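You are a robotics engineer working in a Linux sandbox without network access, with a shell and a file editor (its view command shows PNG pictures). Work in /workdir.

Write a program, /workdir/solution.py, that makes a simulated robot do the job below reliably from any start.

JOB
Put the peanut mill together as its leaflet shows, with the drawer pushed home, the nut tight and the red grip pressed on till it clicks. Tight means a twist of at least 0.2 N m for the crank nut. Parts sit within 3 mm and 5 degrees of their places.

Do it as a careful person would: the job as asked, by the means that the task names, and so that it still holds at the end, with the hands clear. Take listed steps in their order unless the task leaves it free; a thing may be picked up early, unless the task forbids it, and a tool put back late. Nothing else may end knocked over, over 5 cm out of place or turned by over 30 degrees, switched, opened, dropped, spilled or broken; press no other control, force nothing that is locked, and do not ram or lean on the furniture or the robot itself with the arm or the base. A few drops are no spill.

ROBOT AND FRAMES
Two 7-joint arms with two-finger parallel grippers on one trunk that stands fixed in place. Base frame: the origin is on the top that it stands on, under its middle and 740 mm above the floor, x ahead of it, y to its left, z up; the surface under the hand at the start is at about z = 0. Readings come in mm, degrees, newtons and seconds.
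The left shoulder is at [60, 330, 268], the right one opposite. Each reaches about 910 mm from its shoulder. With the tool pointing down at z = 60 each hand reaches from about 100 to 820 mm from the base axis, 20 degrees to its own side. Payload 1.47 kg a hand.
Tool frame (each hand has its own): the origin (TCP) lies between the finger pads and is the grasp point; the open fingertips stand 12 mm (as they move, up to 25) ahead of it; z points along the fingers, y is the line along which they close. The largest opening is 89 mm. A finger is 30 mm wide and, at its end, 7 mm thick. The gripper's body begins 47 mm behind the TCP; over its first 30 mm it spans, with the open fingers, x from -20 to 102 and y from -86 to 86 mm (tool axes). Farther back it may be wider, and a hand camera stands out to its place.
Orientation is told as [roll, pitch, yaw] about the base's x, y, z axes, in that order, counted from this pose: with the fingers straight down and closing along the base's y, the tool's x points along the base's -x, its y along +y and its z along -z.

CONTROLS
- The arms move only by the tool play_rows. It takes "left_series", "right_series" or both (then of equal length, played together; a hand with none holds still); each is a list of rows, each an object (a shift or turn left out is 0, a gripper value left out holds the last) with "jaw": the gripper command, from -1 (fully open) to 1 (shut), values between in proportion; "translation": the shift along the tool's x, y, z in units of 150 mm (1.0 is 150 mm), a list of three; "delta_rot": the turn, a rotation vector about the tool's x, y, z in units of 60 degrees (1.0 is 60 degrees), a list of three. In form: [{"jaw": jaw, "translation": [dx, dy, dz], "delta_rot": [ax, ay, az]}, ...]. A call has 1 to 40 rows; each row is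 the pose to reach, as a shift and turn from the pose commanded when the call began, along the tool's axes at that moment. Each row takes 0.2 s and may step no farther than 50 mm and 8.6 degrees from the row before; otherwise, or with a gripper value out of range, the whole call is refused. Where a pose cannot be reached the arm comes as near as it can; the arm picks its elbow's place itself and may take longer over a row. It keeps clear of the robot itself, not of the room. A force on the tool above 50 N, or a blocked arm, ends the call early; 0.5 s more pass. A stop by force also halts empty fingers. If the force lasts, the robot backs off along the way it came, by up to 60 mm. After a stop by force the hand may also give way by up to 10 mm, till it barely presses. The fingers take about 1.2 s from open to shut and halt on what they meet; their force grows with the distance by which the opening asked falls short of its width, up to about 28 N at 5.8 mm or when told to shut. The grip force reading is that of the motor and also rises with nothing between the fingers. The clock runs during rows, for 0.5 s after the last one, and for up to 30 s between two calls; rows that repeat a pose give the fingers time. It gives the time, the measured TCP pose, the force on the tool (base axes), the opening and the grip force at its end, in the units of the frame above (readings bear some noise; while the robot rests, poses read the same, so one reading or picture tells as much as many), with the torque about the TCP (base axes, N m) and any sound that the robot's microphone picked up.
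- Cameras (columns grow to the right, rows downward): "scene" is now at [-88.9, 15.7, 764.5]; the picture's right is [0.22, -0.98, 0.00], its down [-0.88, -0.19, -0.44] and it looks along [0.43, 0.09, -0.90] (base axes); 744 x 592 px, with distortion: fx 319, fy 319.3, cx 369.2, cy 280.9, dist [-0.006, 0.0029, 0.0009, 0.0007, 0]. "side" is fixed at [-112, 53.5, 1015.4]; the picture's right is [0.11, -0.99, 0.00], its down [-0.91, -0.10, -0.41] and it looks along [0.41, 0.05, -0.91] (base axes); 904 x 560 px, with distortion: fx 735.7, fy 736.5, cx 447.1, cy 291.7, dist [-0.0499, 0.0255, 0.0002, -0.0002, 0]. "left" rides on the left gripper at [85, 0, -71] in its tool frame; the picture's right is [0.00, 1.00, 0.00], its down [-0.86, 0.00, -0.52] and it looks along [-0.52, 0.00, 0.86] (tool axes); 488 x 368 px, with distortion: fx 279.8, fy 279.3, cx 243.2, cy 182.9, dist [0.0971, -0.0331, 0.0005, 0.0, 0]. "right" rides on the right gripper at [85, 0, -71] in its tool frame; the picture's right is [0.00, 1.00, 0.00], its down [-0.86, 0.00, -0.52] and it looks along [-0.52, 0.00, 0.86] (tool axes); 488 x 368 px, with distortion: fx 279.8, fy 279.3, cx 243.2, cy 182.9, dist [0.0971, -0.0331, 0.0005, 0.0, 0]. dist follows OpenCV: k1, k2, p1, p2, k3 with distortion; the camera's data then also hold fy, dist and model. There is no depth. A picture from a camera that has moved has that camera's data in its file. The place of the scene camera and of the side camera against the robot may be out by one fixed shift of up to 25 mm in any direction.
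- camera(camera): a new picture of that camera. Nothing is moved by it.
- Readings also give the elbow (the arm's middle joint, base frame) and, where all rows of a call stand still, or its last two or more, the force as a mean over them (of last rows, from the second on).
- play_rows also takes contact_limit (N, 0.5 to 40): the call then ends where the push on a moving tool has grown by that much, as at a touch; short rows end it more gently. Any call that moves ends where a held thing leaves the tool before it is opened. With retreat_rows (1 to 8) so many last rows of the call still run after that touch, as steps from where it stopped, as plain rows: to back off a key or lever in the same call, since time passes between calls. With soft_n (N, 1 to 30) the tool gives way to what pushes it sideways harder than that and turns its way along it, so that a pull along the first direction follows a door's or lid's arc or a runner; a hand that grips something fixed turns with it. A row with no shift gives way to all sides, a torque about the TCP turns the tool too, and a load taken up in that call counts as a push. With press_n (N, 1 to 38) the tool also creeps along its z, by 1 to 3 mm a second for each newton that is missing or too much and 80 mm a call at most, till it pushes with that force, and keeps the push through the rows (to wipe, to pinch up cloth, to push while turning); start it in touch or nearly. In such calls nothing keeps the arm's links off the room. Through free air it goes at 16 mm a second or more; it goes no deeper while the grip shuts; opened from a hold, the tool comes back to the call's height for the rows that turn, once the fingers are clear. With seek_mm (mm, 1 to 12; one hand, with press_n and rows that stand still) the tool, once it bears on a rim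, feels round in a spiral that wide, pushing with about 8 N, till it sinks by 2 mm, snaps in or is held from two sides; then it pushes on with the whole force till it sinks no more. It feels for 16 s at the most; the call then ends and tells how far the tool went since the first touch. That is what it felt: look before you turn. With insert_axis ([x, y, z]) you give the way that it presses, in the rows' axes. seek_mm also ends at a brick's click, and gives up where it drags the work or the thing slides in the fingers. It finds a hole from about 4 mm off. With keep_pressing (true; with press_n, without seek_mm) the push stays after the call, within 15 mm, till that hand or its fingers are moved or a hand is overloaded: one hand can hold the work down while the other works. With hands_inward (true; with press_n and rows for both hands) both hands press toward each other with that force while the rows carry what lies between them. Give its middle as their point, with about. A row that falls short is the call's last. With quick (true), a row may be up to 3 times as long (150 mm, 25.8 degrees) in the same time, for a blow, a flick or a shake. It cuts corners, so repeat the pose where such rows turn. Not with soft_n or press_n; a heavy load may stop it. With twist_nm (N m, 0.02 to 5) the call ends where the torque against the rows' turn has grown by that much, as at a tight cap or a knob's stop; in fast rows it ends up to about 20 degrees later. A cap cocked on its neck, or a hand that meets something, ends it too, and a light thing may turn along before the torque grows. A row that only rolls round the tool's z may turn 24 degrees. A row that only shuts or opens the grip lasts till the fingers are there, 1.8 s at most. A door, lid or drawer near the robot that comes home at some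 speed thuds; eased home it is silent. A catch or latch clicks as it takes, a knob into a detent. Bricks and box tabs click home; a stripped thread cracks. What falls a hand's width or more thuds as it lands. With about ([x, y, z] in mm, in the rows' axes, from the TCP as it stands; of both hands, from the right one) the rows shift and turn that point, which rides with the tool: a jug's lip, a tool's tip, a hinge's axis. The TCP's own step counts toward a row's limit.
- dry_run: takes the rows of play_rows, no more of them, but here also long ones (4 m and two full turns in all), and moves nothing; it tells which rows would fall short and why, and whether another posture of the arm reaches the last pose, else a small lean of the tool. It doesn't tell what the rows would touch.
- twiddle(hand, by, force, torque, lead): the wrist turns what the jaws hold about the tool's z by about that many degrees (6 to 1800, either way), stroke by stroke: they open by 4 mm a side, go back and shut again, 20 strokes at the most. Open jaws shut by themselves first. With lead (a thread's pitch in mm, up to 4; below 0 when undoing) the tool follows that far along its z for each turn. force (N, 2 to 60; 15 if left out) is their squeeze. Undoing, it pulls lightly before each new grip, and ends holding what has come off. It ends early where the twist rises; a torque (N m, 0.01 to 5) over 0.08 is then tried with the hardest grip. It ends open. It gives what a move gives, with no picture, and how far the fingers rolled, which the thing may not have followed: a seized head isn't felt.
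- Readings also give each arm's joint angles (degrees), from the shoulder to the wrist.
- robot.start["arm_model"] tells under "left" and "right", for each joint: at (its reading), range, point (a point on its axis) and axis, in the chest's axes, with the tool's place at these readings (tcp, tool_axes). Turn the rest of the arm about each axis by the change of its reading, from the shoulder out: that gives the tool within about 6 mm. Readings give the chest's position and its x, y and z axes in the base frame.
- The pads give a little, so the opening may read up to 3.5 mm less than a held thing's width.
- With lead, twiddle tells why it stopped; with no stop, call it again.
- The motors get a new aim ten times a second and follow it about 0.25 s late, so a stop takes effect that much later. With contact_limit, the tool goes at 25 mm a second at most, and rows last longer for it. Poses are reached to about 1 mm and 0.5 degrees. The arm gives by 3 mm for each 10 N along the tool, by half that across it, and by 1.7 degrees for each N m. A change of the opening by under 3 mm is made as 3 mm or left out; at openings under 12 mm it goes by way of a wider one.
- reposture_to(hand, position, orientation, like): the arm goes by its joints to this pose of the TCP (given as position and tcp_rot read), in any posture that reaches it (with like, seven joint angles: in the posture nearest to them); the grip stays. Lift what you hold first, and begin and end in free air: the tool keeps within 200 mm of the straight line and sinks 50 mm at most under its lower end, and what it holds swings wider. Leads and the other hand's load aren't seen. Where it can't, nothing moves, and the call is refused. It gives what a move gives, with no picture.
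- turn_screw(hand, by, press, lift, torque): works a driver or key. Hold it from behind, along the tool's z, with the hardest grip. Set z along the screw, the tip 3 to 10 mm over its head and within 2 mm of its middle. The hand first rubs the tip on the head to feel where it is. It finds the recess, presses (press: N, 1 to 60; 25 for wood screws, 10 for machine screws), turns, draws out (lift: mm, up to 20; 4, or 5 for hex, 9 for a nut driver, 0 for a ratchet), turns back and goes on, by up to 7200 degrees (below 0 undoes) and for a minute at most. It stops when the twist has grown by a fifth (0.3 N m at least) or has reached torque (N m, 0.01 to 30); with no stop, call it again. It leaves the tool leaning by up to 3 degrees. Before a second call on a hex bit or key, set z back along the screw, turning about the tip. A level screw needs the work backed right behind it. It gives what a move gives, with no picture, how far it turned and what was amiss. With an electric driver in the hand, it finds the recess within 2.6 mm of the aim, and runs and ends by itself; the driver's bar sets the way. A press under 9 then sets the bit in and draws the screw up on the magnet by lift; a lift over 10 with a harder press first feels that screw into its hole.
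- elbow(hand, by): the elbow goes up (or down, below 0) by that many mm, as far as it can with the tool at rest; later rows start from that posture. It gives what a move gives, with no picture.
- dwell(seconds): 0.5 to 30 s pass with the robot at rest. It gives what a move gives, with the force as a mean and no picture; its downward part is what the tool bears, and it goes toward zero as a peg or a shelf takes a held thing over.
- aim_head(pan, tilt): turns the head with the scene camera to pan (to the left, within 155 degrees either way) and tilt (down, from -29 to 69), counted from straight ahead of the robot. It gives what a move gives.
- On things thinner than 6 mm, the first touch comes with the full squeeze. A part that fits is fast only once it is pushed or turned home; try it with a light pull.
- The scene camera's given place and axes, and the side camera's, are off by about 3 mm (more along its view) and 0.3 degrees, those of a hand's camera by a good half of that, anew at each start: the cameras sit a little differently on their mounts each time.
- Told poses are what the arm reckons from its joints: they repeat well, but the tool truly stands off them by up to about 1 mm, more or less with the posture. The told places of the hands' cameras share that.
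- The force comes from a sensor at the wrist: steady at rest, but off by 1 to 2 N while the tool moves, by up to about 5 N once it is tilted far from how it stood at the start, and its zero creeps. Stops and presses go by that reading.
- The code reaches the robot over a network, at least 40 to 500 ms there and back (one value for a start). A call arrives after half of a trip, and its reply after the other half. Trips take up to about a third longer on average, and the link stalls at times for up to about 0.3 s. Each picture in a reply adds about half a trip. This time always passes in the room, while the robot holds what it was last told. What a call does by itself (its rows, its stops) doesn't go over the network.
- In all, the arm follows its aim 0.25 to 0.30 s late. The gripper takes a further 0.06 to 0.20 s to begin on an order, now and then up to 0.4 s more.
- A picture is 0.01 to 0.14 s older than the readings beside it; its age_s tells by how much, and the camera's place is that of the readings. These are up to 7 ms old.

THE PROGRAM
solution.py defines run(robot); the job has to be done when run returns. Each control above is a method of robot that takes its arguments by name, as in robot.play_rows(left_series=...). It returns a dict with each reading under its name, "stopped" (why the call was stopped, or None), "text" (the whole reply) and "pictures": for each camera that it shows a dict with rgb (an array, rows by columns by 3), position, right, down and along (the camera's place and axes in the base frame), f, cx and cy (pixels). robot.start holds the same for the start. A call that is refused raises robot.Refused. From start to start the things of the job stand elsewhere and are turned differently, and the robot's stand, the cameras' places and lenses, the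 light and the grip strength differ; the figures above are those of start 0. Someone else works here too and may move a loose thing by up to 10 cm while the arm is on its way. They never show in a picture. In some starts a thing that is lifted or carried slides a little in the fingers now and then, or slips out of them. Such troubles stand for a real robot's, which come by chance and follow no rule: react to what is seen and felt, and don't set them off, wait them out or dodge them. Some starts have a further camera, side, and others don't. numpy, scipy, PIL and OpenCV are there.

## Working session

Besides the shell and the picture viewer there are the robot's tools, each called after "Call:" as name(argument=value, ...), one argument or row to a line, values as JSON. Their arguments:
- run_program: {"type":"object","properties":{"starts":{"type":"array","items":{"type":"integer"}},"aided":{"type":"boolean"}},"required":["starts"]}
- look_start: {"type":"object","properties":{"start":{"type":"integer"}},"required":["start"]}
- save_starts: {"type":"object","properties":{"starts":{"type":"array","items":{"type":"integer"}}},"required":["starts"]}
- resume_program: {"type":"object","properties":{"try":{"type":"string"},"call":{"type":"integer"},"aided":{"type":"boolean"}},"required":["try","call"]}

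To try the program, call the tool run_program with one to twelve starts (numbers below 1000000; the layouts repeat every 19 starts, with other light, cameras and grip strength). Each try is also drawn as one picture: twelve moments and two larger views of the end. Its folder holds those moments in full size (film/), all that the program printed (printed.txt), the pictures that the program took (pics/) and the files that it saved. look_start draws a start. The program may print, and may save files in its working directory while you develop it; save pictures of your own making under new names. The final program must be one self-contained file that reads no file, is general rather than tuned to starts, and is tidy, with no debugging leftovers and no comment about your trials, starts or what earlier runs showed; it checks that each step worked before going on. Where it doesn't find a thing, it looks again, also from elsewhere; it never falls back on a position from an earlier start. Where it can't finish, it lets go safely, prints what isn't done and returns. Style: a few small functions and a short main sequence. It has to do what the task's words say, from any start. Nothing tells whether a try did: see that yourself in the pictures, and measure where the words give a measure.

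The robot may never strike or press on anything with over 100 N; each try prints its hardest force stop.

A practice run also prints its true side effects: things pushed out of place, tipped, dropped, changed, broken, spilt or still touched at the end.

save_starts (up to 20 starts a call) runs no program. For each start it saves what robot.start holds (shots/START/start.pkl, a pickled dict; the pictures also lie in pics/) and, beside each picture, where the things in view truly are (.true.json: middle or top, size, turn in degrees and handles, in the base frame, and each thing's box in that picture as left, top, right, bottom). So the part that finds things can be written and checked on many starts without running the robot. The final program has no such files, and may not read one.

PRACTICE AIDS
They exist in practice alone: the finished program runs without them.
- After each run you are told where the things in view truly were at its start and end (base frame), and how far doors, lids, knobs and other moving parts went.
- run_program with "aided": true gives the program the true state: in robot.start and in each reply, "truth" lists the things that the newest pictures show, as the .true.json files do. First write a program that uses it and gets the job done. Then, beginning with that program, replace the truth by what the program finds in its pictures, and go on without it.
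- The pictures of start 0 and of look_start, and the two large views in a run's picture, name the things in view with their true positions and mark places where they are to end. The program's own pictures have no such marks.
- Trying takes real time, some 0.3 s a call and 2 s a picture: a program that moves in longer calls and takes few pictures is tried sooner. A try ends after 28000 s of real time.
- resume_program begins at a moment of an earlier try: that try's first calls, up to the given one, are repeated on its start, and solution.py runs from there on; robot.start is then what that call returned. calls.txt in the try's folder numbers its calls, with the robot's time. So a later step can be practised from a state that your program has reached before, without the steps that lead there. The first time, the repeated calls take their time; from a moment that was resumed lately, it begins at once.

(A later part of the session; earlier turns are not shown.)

```bash
cd /workdir; cat src/d_arm.py src/e_cell.py
```

```text
# ---------------------------------------------------------------- arms

CAMERA = np.array([85.0, 0.0, -71.0])
CAMERA_LOOKS = np.array([-0.516, 0.0, 0.857])
WIDEST = 88.8
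PALM = np.array([(0, y, -73, 27) for y in (-27, 0, 27)] + [(0, y, -108, 35) for y in (-20, 20)]
                + [(x, y, -56, 10) for x in (-15, 15) for y in (-42, -20, 0, 20, 42)]
                + [(0, 0, -145, 44), (-42, 0, -96, 22), (89, 0, -79, 21), (60, 0, -100, 11)], float)
FINGER = np.array([(-6, 14, -47, 10), (6, 14, -47, 10), (0, 26, -59, 10), (0, 34, -70, 10), (0, 33, -84, 10)]
                  + [(x, 7.5, -z, 7) for z in (15, 25, 35) for x in (-3, 3)]
                  + [(x, 3.5, -z, 3.5) for z in (3.3, 10, 17, 24, 31, 38) for x in (-11.8, -6, 0, 6, 11.8)], float)
ROUGH_HAND = np.r_[:len(PALM) + 7, len(PALM) + len(FINGER) + np.arange(7)]
# Balls round the arm's links: link, place from the shoulder with all joints at zero, radius.
LINKS = np.array([(0, 0, 0, z, 62) for z in (-230, -160, -90)] + [(1, 0, y, 0, 55) for y in (-35, 35)]
                 + [(1, 0, 0, z, 62) for z in (70, 140)] + [(2, 15, 0, 220, 60)]
                 + [(3, 52, y, 293, 52) for y in (-35, 35)] + [(3, -15, 0, z, 55) for z in (340, 400, 460)]
                 + [(4, -25, 0, z, 58) for z in (520, 580)] + [(4, -25, y, 635, 45) for y in (-35, 35)]
                 + [(5, -100, 0, z, 42) for z in (635, 685)], float)
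# The room that the controller wants round the first links of a hand's own arm, and round those of the other arm.
OWN_ROOM, MATE_ROOM = np.outer([25] * 3 + [30] * 4, EYE[3]), np.outer([25] * 3 + [55] * 5, EYE[3])
POST = np.array([(0, 0, 40, 62), (5, 0, 110, 62)] + [(-50 - z / 9, 0, z, 48) for z in range(150, 850, 60)], float)


# The outline of the open fingers, as the hand's camera sees it.
FINGERS = Shape(Lines([np.array(ends) * (1, side, 1) for side in (1, -1) for ends in (
    ((-11, 44.4, 10.3), (10, 44.4, 10.3)), ((-14.6, 44.4, -13), (-14.55, 44.4, 7.5)),
    ((13.7, 47.5, 11.55), (13.7, 49.8, 11.55)), ((13.7, 52.8, -1), (13.7, 52.8, 9.5)))]))


def fingertip(width):
    """How far the fingertips stand ahead of the TCP at this opening."""
    return np.sqrt(55 ** 2 - (width / 2 - 8.9) ** 2) - 30


def hand_balls(tools, width, load=None):
    """Balls (x, y, z, radius) that fill the gripper and its load, for each tool pose."""
    finger = FINGER + (0, width / 2, fingertip(width), 0)
    balls = np.vstack([PALM, finger, finger * (1, -1, 1, 1)])
    if load:
        points = apply(load[1], SHAPES[load[0]].hull)
        balls = np.vstack([balls, np.c_[points, np.ones(len(points))]])
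    placed = np.c_[balls[:, :3], np.ones(len(balls))] @ tools.transpose(0, 2, 1)
    placed[..., 3] = balls[:, 3]
    return placed


def ball_gap(a, b):
    return (norm(a[:, :, None, :3] - b[..., None, :, :3]) - a[:, :, None, 3] - b[..., None, :, 3]).min((1, 2))


class Arm:
    def __init__(self, cell, side):
        self.cell, self.side, self.held, self.helping = cell, side, None, False
        self.rest = np.array([-25.0 if side == "left" else -45.0, -20, 0, 145, 0, 55, 0])
        start = cell.robot.start
        model = start["arm_model"][side]
        self.read(start)
        self.zero, self.range = np.array(model["at"]), np.array(model["range"])
        self.point, self.axis = np.array(model["point"]) + start["chest position"], unit(np.array(model["axis"]))
        self.cross = np.array([np.cross(EYE[:3, :3], a) for a in self.axis])
        self.tool = inv(self.frames(self.q)[0, 6]) @ self.T
        self.spin = np.sign(self.axis[6] @ self.T[:3, 2])
        self.link = LINKS[:, 0].astype(int)
        upright = inv(self.frames(np.zeros(7))[0, self.link])
        self.link_balls = (upright @ np.c_[LINKS[:, 1:4] + self.point[0], np.ones(len(LINKS))][..., None])
        self.lens, self.shunned, self.trail, self.grip = EYE, [], [], 0

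    def read(self, reply):
        self.T = shift(*reply[self.side + "_position"])
        self.T[:3, :3] = Rotation.from_euler("xyz", reply[self.side + "_tcp_rot"], degrees=True).as_matrix()
        self.T = self.T @ DOWN
        self.q, self.force = (np.array(reply[self.side + k], float) for k in ("_joint angles", "_wrist_force"))
        self.width, self.twist = reply[self.side + "_gripper_width"], reply[self.side + "_moment"][2]

    # Kinematics, for many postures at once.

    def frames(self, q):
        a = np.radians(np.atleast_2d(q) - self.zero)[..., None, None]
        G = np.tile(EYE, a.shape[:2] + (1, 1))
        G[..., :3, :3] += np.sin(a) * self.cross + (1 - np.cos(a)) * (self.cross @ self.cross)
        G[..., :3, 3] = self.point - (G[..., :3, :3] @ self.point[..., None])[..., 0]
        for j in range(1, 7):
            G[:, j] = G[:, j - 1] @ G[:, j]
        return G

    def tool_at(self, q):
        return self.frames(q)[:, 6] @ self.tool

    def solve(self, goals, q, rounds=14):
        """Postures near q for the tool poses, and which of them reach their pose."""
        q, stiff = np.array(q, float), np.array([1, 1, 0.3, 1, 1, 1, 1])
        for _ in range(rounds):
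            G = self.frames(q)
            T = G[:, 6] @ self.tool
            axis = (G[..., :3, :3] @ self.axis[..., None])[..., 0]
            point = (G[..., :3, :3] @ self.point[..., None])[..., 0] + G[..., :3, 3]
            J = np.concatenate([np.cross(axis, T[:, None, :3, 3] - point), 250 * axis], 2) * stiff[:, None]
            spin = turn_of(goals[:, :3, :3] @ T[:, :3, :3].transpose(0, 2, 1))
            miss = np.c_[goals[:, :3, 3] - T[:, :3, 3], 250 * np.radians(spin)]
            step = np.degrees(J @ np.linalg.solve(J.transpose(0, 2, 1) @ J + 60 * np.eye(6), miss[..., None]))[..., 0]
            q += stiff * step / np.maximum(1, np.abs(step).max(1, keepdims=True) / 30)
            q[:, :6] = np.clip(q[:, :6], self.range[:6, 0] + 3, self.range[:6, 1] - 3)
        return q, norm(miss) < 1

    def postures(self, goals, swivel=0):
        """Postures for the tool poses with the elbow up, or swung aside."""
        out = goals[:, :2, 3] - 220 * goals[:, :2, 2] - self.point[0, :2]
        q = np.tile([0.0, 0, 0, 125, 0, 55, 0], (len(goals), 1))
        q[:, 0], q[:, 2] = heading(out.T) * np.sign(self.axis[0, 2]) - swivel, swivel
        q[:, 6] = self.spin * turn_of(inv(self.tool_at(q)) @ goals)[:, 2]
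        q, reached = self.solve(goals, q, 24)
        q[:, 6] = wrap(q[:, 6])
        return q, reached & (np.abs(q[:, 6]) < 170)

    def balls(self, q, width, load=None):
        """Balls that fill the links, and balls that fill the hand and its load."""
        G = self.frames(q)
        links = (G[:, self.link] @ self.link_balls)[..., 0]
        links[..., 3] = LINKS[:, 4]
        return links, hand_balls(G[:, 6] @ self.tool, width, load)

    def gaps(self, q, width, skip=(), load=None, mate_q=None):
        """The clearance of the arm and its load (name, pose in the tool's frame), and that from the controller's limits."""
        links, hand = self.balls(q, width, load)
        moving = np.concatenate([links[:, 5:], hand[:, ROUGH_HAND]], 1)
        mate = self.cell.mate(self)
        their_links, their_hand = mate.balls(mate.q if mate_q is None else mate_q, mate.width)
        robot = np.vstack([POST, their_links[0], their_hand[0, ROUGH_HAND]])
        room = self.cell.gap(np.concatenate([links[:, 5:] + (0, 0, 0, 6), hand], 1), skip)
        return (np.minimum(room, ball_gap(moving, robot) - 6),
                np.minimum(ball_gap(moving[:, 8:], links[:, :7] + OWN_ROOM), ball_gap(moving, their_links[:, :8] + MATE_ROOM)))

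    def gap(self, q, width=None, skip=(), load=None, mate_q=None):
        return np.minimum(*self.gaps(q, self.width if width is None else width, skip, load, mate_q))

    def reach(self, tools, width, skip=(), ways=(), mate_q=None):
        """For each tool pose the best posture at the end of the last way, and how awkward it is (inf: out of reach).

        A way (move, back) leads from the pose by a move in the room, and back along the tool; from 50 back, the fingers are open.
        """
        mate = self.cell.mate(self)
        mate_q = mate_q if mate_q is not None else mate.q if mate.helping else mate.rest
        tools, swivel = np.tile(tools, (3, 1, 1)), np.repeat([0, 50, -50], len(tools))
        q, cost, worst = np.zeros((len(tools), 7)), np.full(len(tools), np.inf), np.zeros(len(tools))
        k = np.flatnonzero(np.tile(self.cell.gap(hand_balls(tools[:len(tools) // 3], width), skip) > 1.5, 3))
        first = None
        for n, (move, back) in enumerate([(EYE, 0), *ways]):
            if not len(k):
                break
            goals = move @ tools[k] @ shift(z=-back)
            q[k], reached = self.postures(goals, swivel[k]) if first is None else self.solve(goals, first[k])
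            first = q.copy() if first is None else first
            k = k[reached]
            gap, room = self.gaps(q[k], WIDEST if back >= 50 else width, skip, None, mate_q)
            spare = np.minimum(q[k] - self.range[:, 0], self.range[:, 1] - q[k]).min(1)
            worst[k] = np.maximum(worst[k], 8 / np.clip(gap, 1, 15) + 12 / np.clip(spare, 1, 25) + np.maximum(0, 10 - room) / 2.5)
            k = k[(gap > 1.5) & (spare > 2.9) & (room > (1.5 if n == len(ways) else -18))]
        cost[k] = (worst + np.abs(swivel) / 40 + np.abs(q[:, 6]) / 200 + norm((q - self.q)[:, :6]) / 200)[k]
        for posture in self.shunned:
            cost += 20 * (np.abs(q - posture).max(1) < 20)
        best = cost.reshape(3, -1).argmin(0) * (len(tools) // 3) + np.arange(len(tools) // 3)
        return q[best], cost[best]

    def calibrate(self, picture):
        """Finds from the open fingers how far the camera sits from its told place."""
        view = View(picture)
        starts = [shift(*view.T[:3, :3] @ (x, y, z)) @ self.T for x in (-2, 2) for y in (-1.5, 1.5) for z in (-6, 0, 6)]
        seen = max((fit(FINGERS, T, [view], (4, 4, 6, 0.01, 0.01, 0.01), 2.5, view.T) for T in starts), key=lambda f: f[1])[0]
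        self.lens = shift(*(self.T - seen)[:3, 3] @ view.T[:3, :3])

    # Moves.

    def call(self, control, **arguments):
        reply = getattr(self.cell.robot, control)(**arguments)
        for arm in self.cell.arms:
            arm.read(reply)
        self.cell.heard += str(reply.get("heard", ""))
        return reply

    def rows(self, goal, step=30, turning=8):
        move = inv(self.T) @ goal
        way, spin = move[:3, 3], turn_of(move)
        n = int(min(40, np.ceil(max(norm(way) / step, norm(spin) / turning, 1))))
        return [{"translation": list(way * k / n / 150), "delta_rot": list(spin * k / n / 60)} for k in range(1, n + 1)]

    def play(self, rows, **options):
        return self.call("play_rows", **{self.side + "_series": rows}, **options)

    def line(self, goal, step=30, turning=8, **options):
        self.trail.append(self.T[:3, 3])
        return self.play(self.rows(goal, step, turning), **options)

    def retrace(self):
        """Goes back the way that the tool has come since it last travelled."""
        trail, self.trail = self.trail, []
        for place in trail[::-1]:
            here = self.T[:3, 3]
            if norm(place - here) > 8 and norm(place - trail[0]) < norm(here - trail[0]):
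                self.play(self.rows(shift(*place - here) @ self.T, 5), contact_limit=12)

    def dry_run(self, goal, *steps):
        return self.cell.robot.dry_run(**{self.side + "_series": self.rows(goal, *steps)})["text"]

    def may_reach(self, goal):
        """False for a pose so near to an arm's base that the controller allows it in no posture."""
        if min(norm(goal[:2, 3] - arm.point[0, :2]) for arm in self.cell.arms) > 200:
            return True
        self.cell.mate(self).park()
        return "no clear posture" not in self.dry_run(goal, 4000, 360)

    def jaws(self, width):
        return self.play([{"jaw": float(np.clip(1 - 2 * width / WIDEST, -1, 1))}])

    def spread(self):
        """Opens the fingers fully if there is room for that."""
        if self.width < WIDEST - 3 and self.gaps(self.q, WIDEST)[0][0] > 0:
            self.jaws(WIDEST)

    def free(self, a, b, margin):
        """Whether the straight way between two postures keeps the margin, as far as its ends do."""
        share = np.linspace(0, 1, 3 + int(np.abs((b - a) * (1, 1, 1, 1, 0.6, 0.6, 0.25)).max() / 1.2))[:, None]
        q = a + (b - a) * share
        gap, place = self.gap(q, load=self.held), self.tool_at(q)[:, :3, 3]
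        ends = [gap[k] - 2 + 0.08 * norm(place - place[k]) for k in (0, -1)]
        return (gap > np.minimum(margin, np.minimum(*ends))).all()

    def route(self, goal, margin, attempt):
        """The shortest free chain of postures to the goal."""
        ends = np.array([self.q, goal])
        rng, tools = np.random.default_rng(attempt), self.tool_at(ends)
        seeds = ends[0] + (ends[1] - ends[0]) * np.repeat([0, 0.33, 0.67, 1], 4)[:, None]
        lifted = self.tool_at(seeds)
        lifted[:, 2, 3] = np.minimum(tools[:, 2, 3].min() + np.tile([40, 80, 130, 190], 4), 270)
        vias, reached = self.solve(lifted, seeds)
        spread = seeds[rng.integers(16, size=40 * attempt)] + rng.normal(0, 18, (40 * attempt, 7))
        vias = np.vstack([vias[reached], np.clip(spread, self.range[:, 0] + 5, self.range[:, 1] - 5)])
        nodes = np.vstack([ends, vias[self.gap(vias, load=self.held) > margin] if len(vias) else vias])
        cost, checked = 25 + norm((nodes[:, None] - nodes) * (1, 1, 1, 1, 0.7, 0.7, 0.4)), set()
        for _ in range(80):
            length, before = dijkstra(cost, indices=0, return_predecessors=True)
            if not np.isfinite(length[1]):
                break
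            path = [1]
            while path[0]:
                path.insert(0, before[path[0]])
            for a, b in zip(path, path[1:]):
                if (a, b) not in checked and not self.free(nodes[a], nodes[b], margin):
                    cost[a, b] = cost[b, a] = 0
                    break
                checked.add((a, b))
            else:
                return nodes[path]
        return None

    def reposture(self, q):
        T = self.tool_at(q)[0] @ DOWN
        angles = cv2.RQDecomp3x3(T[:3, :3])[0]
        self.trail = []
        reply = self.call("reposture_to", hand=self.side, position=list(T[:3, 3]), orientation=list(angles), like=list(q))
        if reply["stopped"]:
            raise Trouble("the arm met something on its way")

    def travel(self, goal):
        """Goes to a posture round whatever is in the way."""
        for attempt in range(4):
            path = self.route(goal, 20 - 3 * attempt, attempt)
            if path is None:
                continue
            try:
                for a, b in zip(path, path[1:]):
                    n = int(np.ceil(np.abs((b - a) / (60, 60, 90, 60, 90, 80, 360)).max() + 1e-6))
                    for k in range(1, n + 1):
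                        self.reposture(a + (b - a) * k / n)
                return
            except self.cell.robot.Refused:
                continue
        self.shunned.append(goal)
        raise Trouble("the %s arm finds no way" % self.side)

    def park(self, first=True):
        """Goes to rest, after the other arm if that bars the way."""
        if self.helping or np.abs(self.rest - self.q)[:6].max() < 8:
            return
        rest = np.r_[self.rest[:6], np.clip(self.q[6], -120, 120)]
        if first and self.route(rest, 14, 1) is None:
            self.cell.mate(self).park(False)
        self.travel(rest)

    def go(self, posture):
        self.cell.mate(self).park()
        self.travel(posture)


def facing(target, distance, yaw, pitch, roll=0):
    """The tool pose from which the hand's camera has the target in the middle; at pitch 31 it looks straight down."""
    T = turn(z=yaw) @ turn(y=pitch) @ turn(x=roll) @ DOWN
    return shift(*(target - apply(T, CAMERA + CAMERA_LOOKS * distance))) @ T


# ---------------------------------------------------------------- the workplace

def outside(*beyond):
    """The distance from a box, given how far beyond each of its faces a point lies."""
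    return norm(np.maximum(np.stack(beyond, -1), 0)) + np.minimum(np.max(beyond, 0), 0)


class Cell:
    """The robot and where things are believed to be."""

    def __init__(self, robot):
        self.robot, self.board, self.heard = robot, flat(330, 20, 0), ""
        self.poses, self.mill = {}, []
        self.arms = [Arm(self, side) for side in ("left", "right")]

    def mate(self, arm):
        return self.arms[arm is self.arms[0]]

    def riders(self, name, T):
        """The poses of the parts that are mounted on a thing, if that is at T."""
        names = {"body": self.mill[1:], "crank": {"grip"} & set(self.mill)}.get(name, ())
        return {rider: T @ inv(self.poses[name]) @ self.poses[rider] for rider in names}

    def note(self, name, T):
        self.poses.update({**self.riders(name, T), name: T})

    def off_board(self, points):
        x, y, _ = np.moveaxis(apply(inv(self.board), points), -1, 0)
        return outside(np.abs(x) - 170, np.abs(y) - 380)

    def gap(self, balls, skip=()):
        """The clearance of sets of balls from the table, board, leaflet, walls, shelves, screens and parts."""
        points, radius = balls[..., :3], balls[..., 3]
        x, _, z = np.moveaxis(points, -1, 0)
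        bx, by, _ = np.moveaxis(apply(inv(self.board), points), -1, 0)
        room = np.min([outside((174 + 0.5 * z - bx) * 0.89, np.abs(by) - 290, z - 270), 365 - bx, 760 - by,
                       outside(-bx, 590 - z), outside(520 - by, 590 - z), outside(x + 195, z - 420)], 0)
        gap = np.min([room - 4, z, outside(self.off_board(points), z - BOARD_TOP)], 0)
        for name, T in self.poses.items():
            shape = SHAPES[name]
            near = norm(points - apply(T, shape.middle)) - radius < shape.radius + 30
            if name not in skip and near.any():
                gap[near] = np.minimum(gap[near], shape.gap(apply(inv(T), points[near])))
        return (gap - radius).min(1, initial=99)

    def look(self, arm):
        view = View(self.robot.camera(camera=arm.side)["pictures"][arm.side], arm.lens)
        view.block(np.vstack([balls[0] for a in self.arms for balls in a.balls(a.q, a.width)]))
        return view

    def look_at(self, point, yaw=None, pitch=18, distance=300, arms=None):
        """Brings a free hand's camera above the point, as near as can be to the given yaw and pitch, and looks."""
        options = np.array(list(itertools.product((distance, distance - 40), range(0, 360, 20), pitch + np.arange(-24, 49, 12))))
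        tools = np.array([facing(np.array(point), *option) for option in options])
        wish = (distance - options[:, 0]) / 40 + np.abs(options[:, 2] - pitch) / 12 + np.maximum(0, 170 - tools[:, 2, 3]) / 10
        if yaw is not None:
            wish += np.abs(wrap(options[:, 1] - yaw)) / 20
        plans = []
        for arm in arms or [a for a in self.arms if not a.held and not a.helping]:
            q, cost = arm.reach(tools, WIDEST)
            cost += wish + norm(q - arm.q) / 150
            plans.append((cost.min(), arm, q[cost.argmin()]))
        cost, arm, q = min(plans, key=lambda plan: plan[0])
        if cost == np.inf:
            raise Trouble("no hand can look there")
        arm.go(q)
        return self.look(arm)

    def others(self, name, T):
        """The shapes and poses of all other things, if the named one is at T."""
        held = {a.held[0]: a.T @ a.held[1] for a in self.arms if a.held}
        return [(SHAPES[n], at) for n, at in {**self.poses, **held, **self.riders(name, T)}.items() if n != name]
```

```bash
cd /workdir; cat src/f_find.py src/g_plan.py
```

```text
# ---------------------------------------------------------------- finding things

TILE = 42
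GRID = np.array(list(itertools.product(np.arange(-19.5, 20, 3), repeat=2)), np.float32)
SURVEY = ((290, 100, 0), (290, 330, 20), (420, 330, 170), (420, 100, 180), (170, 60, 150), (170, 260, None))
BY_SIZE = ("body", "hopper", "guide", "drawer", "ring", "crank", "spindle", "stand", "grip", "nut")
# How well a thing has to match: clearly, to be found at first sight, and where it is expected.
CLEAR, FOUND, LIKELY = 0.33, 0.26, 0.2
STANDING = (3, 3, 0.01, 0.01, 0.01, 2)
NUDGES = [flat(x, y, 0, yaw) for x, y, yaw in ((4, 0, 0), (-4, 0, 0), (0, 4, 0), (0, -4, 0), (0, 0, 6), (0, 0, -6))]
LEANS = [turn(x, y) for x, y in ((0, 0), (20, 0), (-20, 0), (0, 20), (0, -20))]


def guesses(shape, rest, yaws, places, views, maps):
    """The best few poses of a thing that rests in the given way near one of the places."""
    scores = sweep(shape, rest, yaws, places, GRID, views, maps)
    found = []
    for k in np.argsort(-scores, None)[:600]:
        tile, yaw, cell = np.unravel_index(k, scores.shape)
        T = flat(*places[tile] + (*GRID[cell], 0), yaws[yaw]) @ rest
        if all(np.abs(apply(T, shape.hull) - apply(other, shape.hull)).max() > 12 for other in found):
            found.append(T)
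        if len(found) == 5:
            break
    return found


def colour(points, views):
    """The shares of red, green and blue at the points; None if no view shows them."""
    seen = [v.rgb[tuple(v.project(p).astype(int)[::-1])] + 4.0 for v in views for p in points if v.shows(p)]
    return np.median([rgb / rgb.sum() for rgb in seen], 0) if seen else None


def match(cell, name, T, views, doubt, blur=3):
    """Fits a part; gives its pose and how well it matches."""
    shape = SHAPES[name]
    T, share, count = fit(shape, T, views, doubt, blur, others=cell.others(name, T))
    tint = colour(apply(T, shape.middle) + 5 * np.vstack([EYE[:2, :3], -EYE[:2, :3]]), views)
    if name in ("grip", "nut") and tint is not None and (tint[0] - tint[1] > 0.22) != (name == "grip"):
        share /= 2
    if cell.gap(np.c_[apply(T, shape.hull), np.zeros(len(shape.hull))][None], (name, *cell.riders(name, T)))[0] < -4:
        share /= 2
    return T, share * count / (count + 15)


def best_of(matches):
    return max(matches, key=lambda found: found[1])


def settle(cell, name, T):
    """Takes out the small errors in height and tilt of a thing that lies on the board or the table."""
    shape = SHAPES[name]
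    level = flat(*apply(T, shape.middle), heading(T[:, 0])) @ shift(*-shape.middle) if tilt_of(T) < 2.5 else T
    points = apply(level, shape.points)
    sunk = (BOARD_TOP * (cell.off_board(points) < 0) - points[:, 2]).max()
    rests = min(abs(tilt_of(T) - tilt_of(stance)) for stance in STANCES[name]) < 2.5
    return shift(z=sunk) @ level if rests and abs(sunk) < 3.5 else T


def leaning(cell, name, T, views):
    """Matches of a part that leans from the pose; they count less where there is no edge to lean on."""
    middle = apply(T, SHAPES[name].middle)
    odds = 0.9 if abs(cell.off_board(middle)) < SHAPES[name].radius + 5 else 0.7
    found = [match(cell, name, about(middle, lean) @ T, views, (5, 5, 5, 8, 8, 5), 4) for lean in LEANS]
    return [(T, odds * share) for T, share in found]


def search(cell, name, views, near=None):
    """The pose, resting or leaning, in which a thing best matches the views, and how well."""
    shape = SHAPES[name]
    maps = [view.edge_maps(2, cell.others(name, shift(z=1e4))) for view in views]
    places = np.array(list(itertools.product(range(70, 600, TILE), range(-470, 560, TILE), (0, BOARD_TOP))), float)
    off = cell.off_board(places)
    places = places[np.where(places[:, 2] > 0, off < 25, off > -20)]
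    if near is not None:
        places = places[norm(places[:, :2] - near[:2]) < 160]
    found = []
    for stance in STANCES[name] + [turn(y=22)]:
        period = SYMMETRY.get(name, 360) if abs(stance[2, 2]) > 0.99 else 360
        yaws = np.arange(0, period, 450 / max(20, shape.radius))
        starts = guesses(shape, resting(name, stance), yaws, places, views, maps)
        level = sorted((match(cell, name, T, views, (4, 4, 0.7, 0.3, 0.3, 5)) for T in starts), key=lambda f: -f[1])
        odds = 1 if stance is STANCES[name][0] or name in ("grip", "spindle") else 0.85
        found += [(T, odds * share) for T, share in level + [f for T, _ in level[:2] for f in leaning(cell, name, T, views)]]
        if best_of(found)[1] > CLEAR:
            break
    return best_of(found)


def find_board(cell, views):
    places = np.array(list(itertools.product(range(290, 400, TILE), range(-80, 150, TILE), [0])))
    starts = guesses(SHAPES["board"], EYE, np.linspace(-4, 4, 9), places, views, [v.edge_maps(3, []) for v in views])
    cell.board = best_of(fit(SHAPES["board"], T, views, (8, 8, 0.01, 0.01, 0.01, 1), 4) for T in starts)[0]


def glances(cell, looks):
    """The views (point, yaw, pitch, distance) that a hand can get."""
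    views = []
    for look in looks:
        with contextlib.suppress(Trouble):
            views.append(cell.look_at(*look))
    return views


def face_opening(cell, views=()):
    """Turns the body's pose so that its -y side is the one that is not brown wood."""
    T = cell.poses["body"]
    sides = [T @ turn(z=yaw) for yaw in (0, 90, 180, 270)]
    views = [*views, *glances(cell, [(apply(side, (0, -30, 40)), heading(side[:, 1]), 0, 280) for side in sides])]
    patch = [(x, -50, z) for x in (-12, 0, 12) for z in (18, 26)]
    tints = [colour(apply(side, patch), [v for v in views if unit(apply(inv(side), v.T[:3, 3]) - patch[0])[1] < -0.25])
             for side in sides]
    brown = np.array([np.nan if tint is None else tint[0] - tint[2] for tint in tints])
    side = sides[np.nan_to_num(brown, nan=0.55 * np.nanmax(brown)).argmin()]
    cell.poses["body"] = match(cell, "body", flat(*side[:2, 3], BOARD_TOP, heading(side[:, 0])), views, STANDING)[0]


def survey(cell):
    """Looks over the whole workplace and finds all things that are not yet on the mill."""
    views = glances(cell, [((x, side * y, BOARD_TOP), yaw and side * yaw, 18, 320) for side in (1, -1) for x, y, yaw in SURVEY])
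    find_board(cell, views)
    loose = [name for name in BY_SIZE if name not in cell.mill]
    for name in loose:
        cell.poses.pop(name, None)
    for name in loose:
        T, share = search(cell, name, views)
        cell.poses[name] = settle(cell, name, T)
        if share < FOUND and not look_round(cell, name):
            del cell.poses[name]
        elif name == "body":
            face_opening(cell, views)


def confirm(cell, name, views, doubt=(4, 4, 0.7, 0.5, 0.5, 4), least=LIKELY):
    """Refines the pose of a thing; False if the views don't show it there."""
    last = cell.poses[name]
    T, share = match(cell, name, last, views, doubt)
    if share < CLEAR:
        middle = apply(last, SHAPES[name].middle)
        nudged = best_of(match(cell, name, about(middle, nudge) @ last, views, doubt) for nudge in NUDGES)
        if nudged[1] > max(FOUND, share + 0.07):
            T, share = nudged
    if DEBUG: DEBUG(cell, name, views, T, share)
    if share > LIKELY:
        cell.note(name, settle(cell, name, T))
    return share > least


def look_round(cell, name):
    """Searches for a thing round the place where it was last seen; False if it isn't there."""
    last = cell.poses[name]
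    middle = apply(last, SHAPES[name].middle)
    views = glances(cell, [(middle, yaw, 15, 300) for yaw in (0, 120, 240)])
    T, share = best_of(leaning(cell, name, last, views) + leaning(cell, name, shift(z=8) @ last, views))
    if share < CLEAR:
        T, share = best_of([(T, share), search(cell, name, views, middle)])
    if share > LIKELY:
        cell.note(name, settle(cell, name, T))
    return share > LIKELY


def locate(cell, name):
    """Makes sure where a loose thing is now: looks at its place, then round it, then everywhere."""
    if name in cell.poses:
        views = glances(cell, [(apply(cell.poses[name], SHAPES[name].middle), None, 18, 260)])
        if not confirm(cell, name, views, least=FOUND) and not look_round(cell, name):
            del cell.poses[name]
    if name not in cell.poses:
        survey(cell)
    if name not in cell.poses:
        raise Trouble("the %s is nowhere to be seen" % name)


def check_mill(cell):
    """Looks whether the mill still stands where it did, and follows it if not."""
    if confirm(cell, "body", glances(cell, [(apply(cell.poses["body"], (0, 0, 50)), None, 18, 300)]), STANDING, FOUND):
        return
    yaw = heading(cell.poses["body"][:, 0])
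    if not look_round(cell, "body"):
        raise Trouble("the body is not where it was")
    T = cell.poses["body"]
    cell.note("body", flat(*T[:2, 3], BOARD_TOP, yaw + wrap(heading(T[:, 0]) - yaw, 90)))
    if "drawer" not in cell.mill:
        face_opening(cell)
DEBUG = None


# ---------------------------------------------------------------- taking and setting down

ALL_ROUND = range(0, 360, 30)
# Where each part can be held: the place between the pads (which close along its y), the width there,
# and how far the fingertips reach past that place.
HOLDS = {
    "body": [(shift(z=71.5), 72, 4)],
    "drawer": [(flat(0, -12.5, 25, 90), 55, 12), (shift(0, 56.5, 32), 3, 6)],
    "ring": [(shift(z=17), 52, 4.5)],
    "spindle": [(shift(z=82), 12, 12), (shift(z=60), 12, 4.5)],
    "hopper": [(shift(0, 48.6, 52), 3, 4), (shift(z=6.4), 61.6, 3)],
    "guide": [(shift(z=17), 23, 4.5)],
    "crank": [(shift(z=7), 22, 4.5)],
    "nut": [(shift(z=9), 27.4, 4.5)],
    "grip": [(shift(z=26.7), 27.8, 6), (shift(z=18) @ turn(90), 36, 4),
             *[(shift(z=18) @ turn(slant), width, 4) for slant, width in ((65, 40), (115, 40), (35, 37), (145, 37))]],
}
LIFT = (shift(z=13), 0), (shift(z=25), 45)


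def pinch(width, depth, pitch=0, aside=0):
    """The tool pose that holds the origin from above."""
    return turn(y=pitch) @ DOWN @ shift(aside, 0, depth - fingertip(width))


def opening(width):
    return min(width + 26, WIDEST)


@functools.cache
def grasps_of(name):
    """For each hold: its width, the tool poses (in the part's frame) that keep clear of the part, and their drawbacks."""
    result = []
    for rank, (place, width, depth) in enumerate(HOLDS[name]):
        options = np.array(list(itertools.product(ALL_ROUND if name in SYMMETRY else [0], (0, 180), range(-165, 181, 15), (0, -8, 8))))
        tools = np.array([turn(z=spin) @ place @ turn(z=flip) @ pinch(width, depth, pitch, aside)
                          for spin, flip, pitch, aside in options])
        tools, distinct = np.unique(tools.round(9) + 0.0, axis=0, return_index=True)
        options = options[distinct]
        clear = np.ones(len(tools), bool)
        for jaws, back, margin in (width, 0, -3), (width + 9, 0, 2), (opening(width), 0, 1.5), (opening(width), 25, 1.5):
            balls = hand_balls(tools @ shift(z=-back), jaws)
            clear &= (SHAPES[name].gap(balls[..., :3]) - balls[..., 3]).min(1) > margin
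        result.append((width, tools[clear], (min(rank ** 3, 8) + np.abs(options[:, 3]) / 8)[clear]))
    return result


def slant_cost(tools):
    """The drawback of a tool that does not point down, above all with its camera underneath."""
    return 4 * np.abs(1 + tools[..., 2, 2]) ** 0.75 + 2 * np.maximum(0, -tools[..., 2, 0]) + 50 * np.maximum(0, tools[..., 2, 2] - 0.2)


def plan_move(cell, name, goals, ways, arms=None, mate_q=None):
    """How best to take a part so that it can be brought to one of the goals: (arm, grasp, width, posture) or None."""
    best, plan = 60, None
    for (width, grasps, drawback), arm in itertools.product(grasps_of(name), arms or cell.arms):
        tools = cell.poses[name] @ grasps
        drawback = drawback + slant_cost(tools) + slant_cost(goals[0] @ grasps)
        level = (np.abs(tools[:, 2, 1]) < 0.5) & (np.abs((goals[0] @ grasps)[:, 2, 1]) < 0.3)
        usable = np.flatnonzero((drawback < 20) & (tools[:, 2, 2] < -0.3) & level)
        usable = usable[cell.gap(hand_balls(tools[usable], width), (name,)) > 1.5]
        postures, cost = arm.reach(tools[usable], opening(width), (name,), (*LIFT, (EYE, 60)))
        cost += drawback[usable]
        for k in np.argsort(cost)[:40]:
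            if cost[k] + 1.5 >= best:
                break
            there = place_costs(cell, arm, name, goals @ grasps[usable[k]], width, ways, mate_q)[1].min()
            if cost[k] + there < best and arm.may_reach(tools[usable[k]]):
                best, plan = cost[k] + there, (arm, grasps[usable[k]], width, postures[k])
    return plan


def place_costs(cell, arm, name, tools, width, ways, mate_q=None):
    postures, cost = arm.reach(tools, width + 14, (name,), ((EYE, 50), *ways), mate_q)
    return postures, np.where(cell.gap(hand_balls(tools, width), (name,)) > 0.5, cost, np.inf)


def clasp(cell, name, arm, grasp, width, posture):
    arm.go(posture)
    arm.spread()
    if not confirm(cell, name, [cell.look(arm)]):
        raise Again("the %s is not where it was" % name)
    goal = cell.poses[name] @ grasp
    arm.jaws(opening(width))
    if "short" in arm.dry_run(goal, 10):
        arm.shunned.append(posture)
        raise Again("the %s lies too near to the robot" % name)
    for back, step in (35, 10), (12, 5), (0, 2):
        arm.line(goal @ shift(z=-back), step, contact_limit=5)
        if norm((goal @ shift(z=-back) - arm.T)[:3, 3]) > 3.5:
            raise Trouble("the fingers met something beside the %s" % name)
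    in_hand = inv(arm.T) @ cell.poses[name]
    arm.jaws(0)
    if arm.width < width / 2:
        raise Trouble("the fingers missed the %s" % name)
    arm.held, arm.grip = (name, shift(y=(inv(grasp) - in_hand)[1, 3]) @ in_hand), arm.width
    del cell.poses[name]


def take(cell, name, arm, *grasp):
    clasp(cell, name, arm, *grasp)
    start = arm.T
    for (rise, back), step in zip(LIFT, (4, 12)):
        arm.line(rise @ start @ shift(z=-back), step)
    arm.trail = []
    check_hold(cell, arm, cell.look(arm))


def check_hold(cell, arm, *views):
    """Finds how the part now sits in the fingers."""
    name, in_hand = arm.held
    if arm.width < arm.grip - 3:
        raise Trouble("the %s slipped out" % name)

    def refit(move, doubt):
        return fit(SHAPES[name], arm.T @ move @ in_hand, views, doubt, 2.5, arm.T)[:2]

    T, share = refit(EYE, (1.5, 0.4, 1, 1.5, 3, 3))
    if DEBUG: print("  hold", name, round(share, 2), end=" ")
    if share < 0.4:
        pad = (0, 0, fingertip(arm.width) - 5)
        slips = [about(pad, turn(0, pitch, spin)) @ shift(x, 0, z)
                 for x, z, pitch, spin in itertools.product((-3, 3), (0, 5), (0, -14, 14), (0, -18, 18))]
        slid_to, slid = best_of(refit(slip, (3, 1, 3, 5, 7, 7)) for slip in slips)
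        if DEBUG: print("slid", round(slid, 2), end=" ")
        if slid > share + 0.06:
            share, T = slid, slid_to
    if DEBUG: print((inv(arm.T) @ T - in_hand)[:3, 3].round(1), turn_of(inv(arm.T) @ T @ inv(in_hand)).round())
    if share < LIKELY:
        raise Trouble("the %s does not sit well in the fingers" % name)
    arm.held = name, inv(arm.T) @ T


def carry(cell, arm, goals, ways):
    """Brings the held part to the end of the last way from the goal that suits best, and gives that goal."""
    name, in_hand = arm.held
    postures, cost = place_costs(cell, arm, name, goals @ inv(in_hand), arm.width, ways)
    if cost.min() == np.inf:
        raise Trouble("the %s can't be brought to its place" % name)
    arm.go(postures[cost.argmin()])
    return goals[cost.argmin()]


def steer(arm, pose, step=10, **options):
    """Moves the held part to a pose."""
    return arm.line(pose @ inv(arm.held[1]), step, **options)


def withdraw(arm):
    """Opens the fingers a little and draws the hand back along them."""
    arm.jaws(arm.width + 14)
    arm.line(arm.T @ shift(z=-50), 8)
    arm.spread()
    arm.helping, arm.trail = False, []


def let_go(cell, arm):
    name, in_hand = arm.held
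    cell.poses[name], arm.held = arm.T @ in_hand, None
    withdraw(arm)


# The room that the drawer needs in front of the body.
RUNWAY = Box((-47, 47), (-176, -70), (12.5, 80))


def free_poses(cell, name, stance):
    """Poses on the board, clear of everything, where both arms reach well."""
    spots = apply(cell.board, list(itertools.product(range(-120, 121, 30), range(-330, 331, 30), [BOARD_TOP])))
    taken = [apply(T, SHAPES[n].hull) for n, T in cell.poses.items()]
    if "drawer" not in cell.mill:
        taken.append(apply(cell.poses["body"], RUNWAY.points[::4]))
    room = np.minimum(norm(spots[:, None, :2] - np.vstack(taken)[:, :2]).min(1), 15 - cell.off_board(spots))
    room -= norm(apply(resting(name, stance), SHAPES[name].hull)[:, :2]).max()
    score = norm(spots[:, :2] - (330, 0)) / 5 - np.minimum(room, 55) + 1000 * (room < 15)
    return np.array([flat(*spot, yaw) @ resting(name, stance) for spot in spots[np.argsort(score)[:6]] for yaw in ALL_ROUND])


def set_down(cell, arm, goals):
    goal = carry(cell, arm, goals, ((shift(z=60), 0),))
    with contextlib.suppress(Trouble):
        check_hold(cell, arm, cell.look(arm))
    if not steer(arm, shift(z=12) @ goal, 5, contact_limit=5)["stopped"]:
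        steer(arm, shift(z=-8) @ goal, 1, contact_limit=4)
    let_go(cell, arm)


def stances_for(name):
    """The ways to set a part down, the most upright first; the spindle would topple."""
    return STANCES[name][1:] if name == "spindle" else sorted(STANCES[name], key=tilt_of)


def restage(cell, name):
    """Sets a part down on a free spot, as nearly upright as it can be got in one go; False if no hand can take it."""
    for stance in stances_for(name):
        goals = free_poses(cell, name, stance)
        plan = plan_move(cell, name, goals, ((shift(z=60), 0),))
        if plan:
            take(cell, name, *plan)
            set_down(cell, plan[0], goals)
            return True
    return False


def clear_round(cell, name, pose):
    """Takes aside the nearest loose part that may keep the hand from the named one at that pose; False if there is none."""
    hull = apply(pose, SHAPES[name].hull)
    gaps = {n: SHAPES[n].gap(apply(inv(T), hull)).min() for n, T in cell.poses.items() if n in SEATS and n not in (name, *cell.mill)}
    for other in sorted((n for n in gaps if gaps[n] < 80), key=gaps.get):
        locate(cell, other)
        if restage(cell, other):
            return True
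    return False


def fetch(cell, name, goals, ways, arms=None, mate_q=None):
    """Takes a part so that it can be brought to one of the goals; first moves it, or what is in the way, if need be."""
    for attempt in range(8):
        locate(cell, name)
        plan = plan_move(cell, name, goals, ways, arms, mate_q)
        with contextlib.suppress(Again):
            if plan:
                take(cell, name, *plan)
                return plan[0]
            if attempt % 2 and clear_round(cell, name, goals[0]):
                continue
            if not restage(cell, name) and not clear_round(cell, name, cell.poses[name]):
                break
    raise Trouble("no hand can take the %s in a way that suits its place" % name)
```

```bash
cd /workdir; cat src/h_steps.py
```

```text
# ---------------------------------------------------------------- the steps

# For each part of the stack: the heights (above the body's foot) at which it first meets the mill
# and at which it sits, and the part on which it is centred.
SEATS = {"ring": (76, 66, "body"), "spindle": (88, 57.5, "body"), "hopper": (171, 76, "ring"),
         "guide": (164, 124.8, "spindle"), "crank": (171, 147.4, "guide"), "nut": (171, 166, "crank"),
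         "grip": (171.5, 157.5, "crank")}
PIN, NUT_HOME = 69.5, 160
PROBES = [(0, 0)] + [(r * np.cos(a), r * np.sin(a)) for r, n in ((1.1, 6), (2.2, 10)) for a in np.arange(n) * 2 * np.pi / n]


def seat(cell, name, yaw, height=None):
    """The pose of a part over the middle of the one that it goes on."""
    _, level, base = SEATS[name]
    x, y, _ = apply(cell.poses[base], (PIN * (name == "grip"), 0, {"body": 70, "spindle": 95}.get(base, 15)))
    return flat(x, y, BOARD_TOP + (height or level), yaw)


def seats(cell, name, yaws=ALL_ROUND):
    """The poses in which a part may sit, and the way down to them."""
    meet, level, _ = SEATS[name]
    return np.array([seat(cell, name, yaw) for yaw in yaws]), ((shift(z=meet - level + 25), 0),)


def height(arm):
    return (arm.T @ arm.held[1])[2, 3] - BOARD_TOP


def near_seat(cell, name, within):
    return name in cell.poses and norm((cell.poses[name] - seat(cell, name, 0))[:3, 3]) < within


def sits(cell, name):
    return near_seat(cell, name, 5) and tilt_of(cell.poses[name]) < 9


def sits_already(cell, name):
    """Whether an earlier attempt has got the part into its place after all."""
    if near_seat(cell, name, 30):
        locate(cell, name)
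    return sits(cell, name)


def aim(cell, arm):
    """Looks at the held part and at what it goes on."""
    views = [cell.look(a) for a in (arm, cell.mate(arm)) if a is arm or a.helping]
    check_hold(cell, arm, *views)
    if not (confirm(cell, SEATS[arm.held[0]][2], views, (1.5, 1.5, 0.5, 0.2, 0.2, 1), 0.13)
            or not cell.mate(arm).helping and confirm(cell, "body", views, STANDING, 0.13)):
        raise Trouble("the mill is not where it was")


def sink(arm):
    """Goes straight down to a firm touch, again as long as the part sinks."""
    level, before = SEATS[arm.held[0]][1], np.inf
    while level - 1 < height(arm) < before - 1.5:
        before = height(arm)
        arm.line(shift(z=level - 6 - before) @ arm.T, 1.2, contact_limit=6)


def lower(cell, arm, yaw, low_enough):
    """Lowers the held part onto the mill by touch; where it lands too high, it tries again a little aside."""
    name = arm.held[0]
    meet, level, _ = SEATS[name]
    aim(cell, arm)
    steer(arm, seat(cell, name, yaw, meet + 12), 5, contact_limit=4)
    start = meet + 4
    for probe in PROBES:
        steer(arm, shift(*probe) @ seat(cell, name, yaw, start + 3), 3)
        aim(cell, arm)
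        for stop, step in (start, 2), (min(start, level + 16), 3), (level - 6, 1.2):
            if steer(arm, shift(*probe) @ seat(cell, name, yaw, stop), step, contact_limit=6 if name == "grip" else 3)["stopped"]:
                break
        sink(arm)
        if level - 5 < height(arm) < low_enough:
            return
        start = max(height(arm), level) + 3
        arm.line(shift(z=start + 3 - height(arm)) @ arm.T, 3)
    raise Trouble("the %s does not go into its place" % name)


def release(cell, arm):
    """Lets go of a part on the mill and looks whether it sits."""
    name = arm.held[0]
    let_go(cell, arm)
    if not (confirm(cell, name, [cell.look(arm)], (2, 2, 1.5, 2, 2, 4)) and sits(cell, name)):
        raise Trouble("the %s does not sit in its place" % name)


def stack(cell, name):
    if sits_already(cell, name):
        return
    yaws = heading(cell.poses["body"][:, 0]) + np.array((0, 120, 240) if name == "guide" else ALL_ROUND)
    arm = fetch(cell, name, *seats(cell, name, yaws))
    goal = carry(cell, arm, *seats(cell, name, yaws))
    lower(cell, arm, heading(goal[:, 0]), SEATS[name][1] + 2.8)
    release(cell, arm)


def in_runway(cell, body):
    return [name for name in SEATS if name in cell.poses
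            and RUNWAY.gap(apply(inv(body) @ cell.poses[name], SHAPES[name].points)).min() < 0]


def runway(body):
    """The drawer's pose before the opening, and the ways into it and up."""
    start, end = body @ shift(0, -116, 13.5), body @ shift(0, -57, 13.5)
    return start[None], ((end @ inv(start), 0), (end @ inv(start), 50), (shift(z=50), 0))


def suits_drawer(cell, body, margin):
    """Whether the room, the arms and an upright spindle let the drawer into the body if that stood so."""
    if "spindle" in in_runway(cell, body) and tilt_of(cell.poses["spindle"]) < 20:
        return False
    start, ways = runway(body)
    points = apply(shift(z=20) @ start[0], SHAPES["drawer"].hull)
    width, grasps, _ = grasps_of("drawer")[0]
    poses, cell.poses = cell.poses, {"body": body}
    suits = (cell.gap(np.c_[points, np.zeros(len(points))][None], ("body",))[0] > margin
             and any(place_costs(cell, arm, "drawer", start @ grasps, width, ways)[1].min() < 7 for arm in cell.arms))
    cell.poses = poses
    return suits


def roomy_pose(cell):
    """The nearest pose to which the body can slide, and where it suits the drawer."""
    body = cell.poses["body"]
    if suits_drawer(cell, body, 9):
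        return body
    others = np.vstack([apply(T, SHAPES[name].hull) for name, T in cell.poses.items() if name != "body"])
    moves = sorted(itertools.product(range(-90, 91, 10), range(-90, 91, 10), range(-96, 97, 8)),
                   key=lambda m: (np.hypot(*m[:2]) / 42) ** 4 + (m[2] / 25) ** 4)
    for move in np.array(moves[1:], float):
        way = [shift(*share * move[:2]) @ body @ turn(z=share * move[2]) for share in (0.3, 0.65, 1)]
        if (cell.off_board(way[-1][:3, 3]) < max(-70, cell.off_board(body[:3, 3]) + 1)
                and all(SHAPES["body"].gap(apply(inv(T), others)).min() > 6 for T in way) and suits_drawer(cell, way[-1], 19)):
            return way[-1]
    return body


def make_room(cell):
    """Slides the body a little, and takes parts aside, if the drawer needs their room."""
    goal = roomy_pose(cell)
    if goal is not cell.poses["body"]:
        plan = plan_move(cell, "body", goal[None], ())
        if not plan:
            raise Trouble("no hand can take the body")
        clasp(cell, "body", *plan)
        steer(plan[0], goal, 3, turning=2, contact_limit=25)
        let_go(cell, plan[0])
        check_mill(cell)
    for _ in range(10):
        for name in in_runway(cell, cell.poses["body"])[:1]:
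            locate(cell, name)
            with contextlib.suppress(Again):
                if not restage(cell, name) and not clear_round(cell, name, cell.poses[name]):
                    raise Trouble("no hand can take the %s out of the drawer's way" % name)


def slide_drawer_in(cell):
    """Carries the drawer into the opening as far as the fingers let it go."""
    def at(y, z=13.5):
        return cell.poses["body"] @ shift(0, y, z)
    arm = fetch(cell, "drawer", *runway(cell.poses["body"]))
    carry(cell, arm, *runway(cell.poses["body"]))
    for y, z in (-116, 25), (-114, 13.5):
        view = cell.look(arm)
        check_hold(cell, arm, view)
        confirm(cell, "body", [view], np.array(STANDING) / 3)
        steer(arm, at(y, z), 5, contact_limit=5)
    for x, z in (0, 0), (0, 1.2), (1.5, 0.6), (-1.5, 0.6), (0, -1):
        steer(arm, at(-112, 13.5 + z) @ shift(x), 3)
        steer(arm, at(-57, 13.5 + z) @ shift(x), 2, contact_limit=5)
        if (inv(at(0)) @ arm.T @ arm.held[1])[1, 3] > -66:
            return let_go(cell, arm)
        steer(arm, at(-118, 14), 5)
        check_hold(cell, arm, cell.look(arm))
    raise Trouble("the drawer does not go into the opening")


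def push(cell, tools, start, end, force):
    """Pushes with the shut fingers from the poses' start to their end; gives how far short of it they stopped."""
    ways = (end @ inv(start), 0), (shift(z=50), 0)
    plans = [(arm, *arm.reach(start @ tools, 0, (), ways[1:])) for arm in cell.arms if not arm.helping]
    arm, postures, cost = min(plans, key=lambda plan: (plan[2] + slant_cost(start @ tools)).min())
    k = (cost + slant_cost(start @ tools)).argmin()
    if cost[k] == np.inf:
        raise Trouble("no hand reaches the drawer's knob")
    arm.jaws(0)
    arm.go(postures[k])
    arm.line(start @ tools[k], 5, contact_limit=5)
    arm.line(end @ tools[k], 1.5, contact_limit=force)
    short = norm((end @ tools[k] - arm.T)[:3, 3])
    arm.line(start @ tools[k], 10)
    arm.line(shift(z=60) @ arm.T, 15)
    arm.spread()
    return short


def fit_drawer(cell, name):
    if name not in cell.poses or norm((inv(cell.poses["body"]) @ cell.poses[name])[:2, 3]) > 80:
        make_room(cell)
        slide_drawer_in(cell)
    tools = np.array([shift(0, -71.5, 22) @ turn(z=yaw) @ pinch(0, 7) for yaw in (90, 270)])
    for force in 8, 16, 30:
        body = cell.poses["body"]
        out = (inv(body) @ cell.poses[name])[1, 3]
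        short = push(cell, tools, body @ shift(0, out - 10, 12.3), body @ shift(0, -15, 12.3), force)
        cell.poses[name] = body @ shift(0, -15 - short, 12.3)
        views = glances(cell, [(apply(body, (0, -50, 40)), heading(body[:, 1]) + aside, 10, 220) for aside in (-50, 50)])
        confirm(cell, "body", views, STANDING)
        if confirm(cell, name, views) and (inv(cell.poses["body"]) @ cell.poses[name])[1, 3] > -21.5:
            return
    raise Trouble("the drawer does not go home")
```

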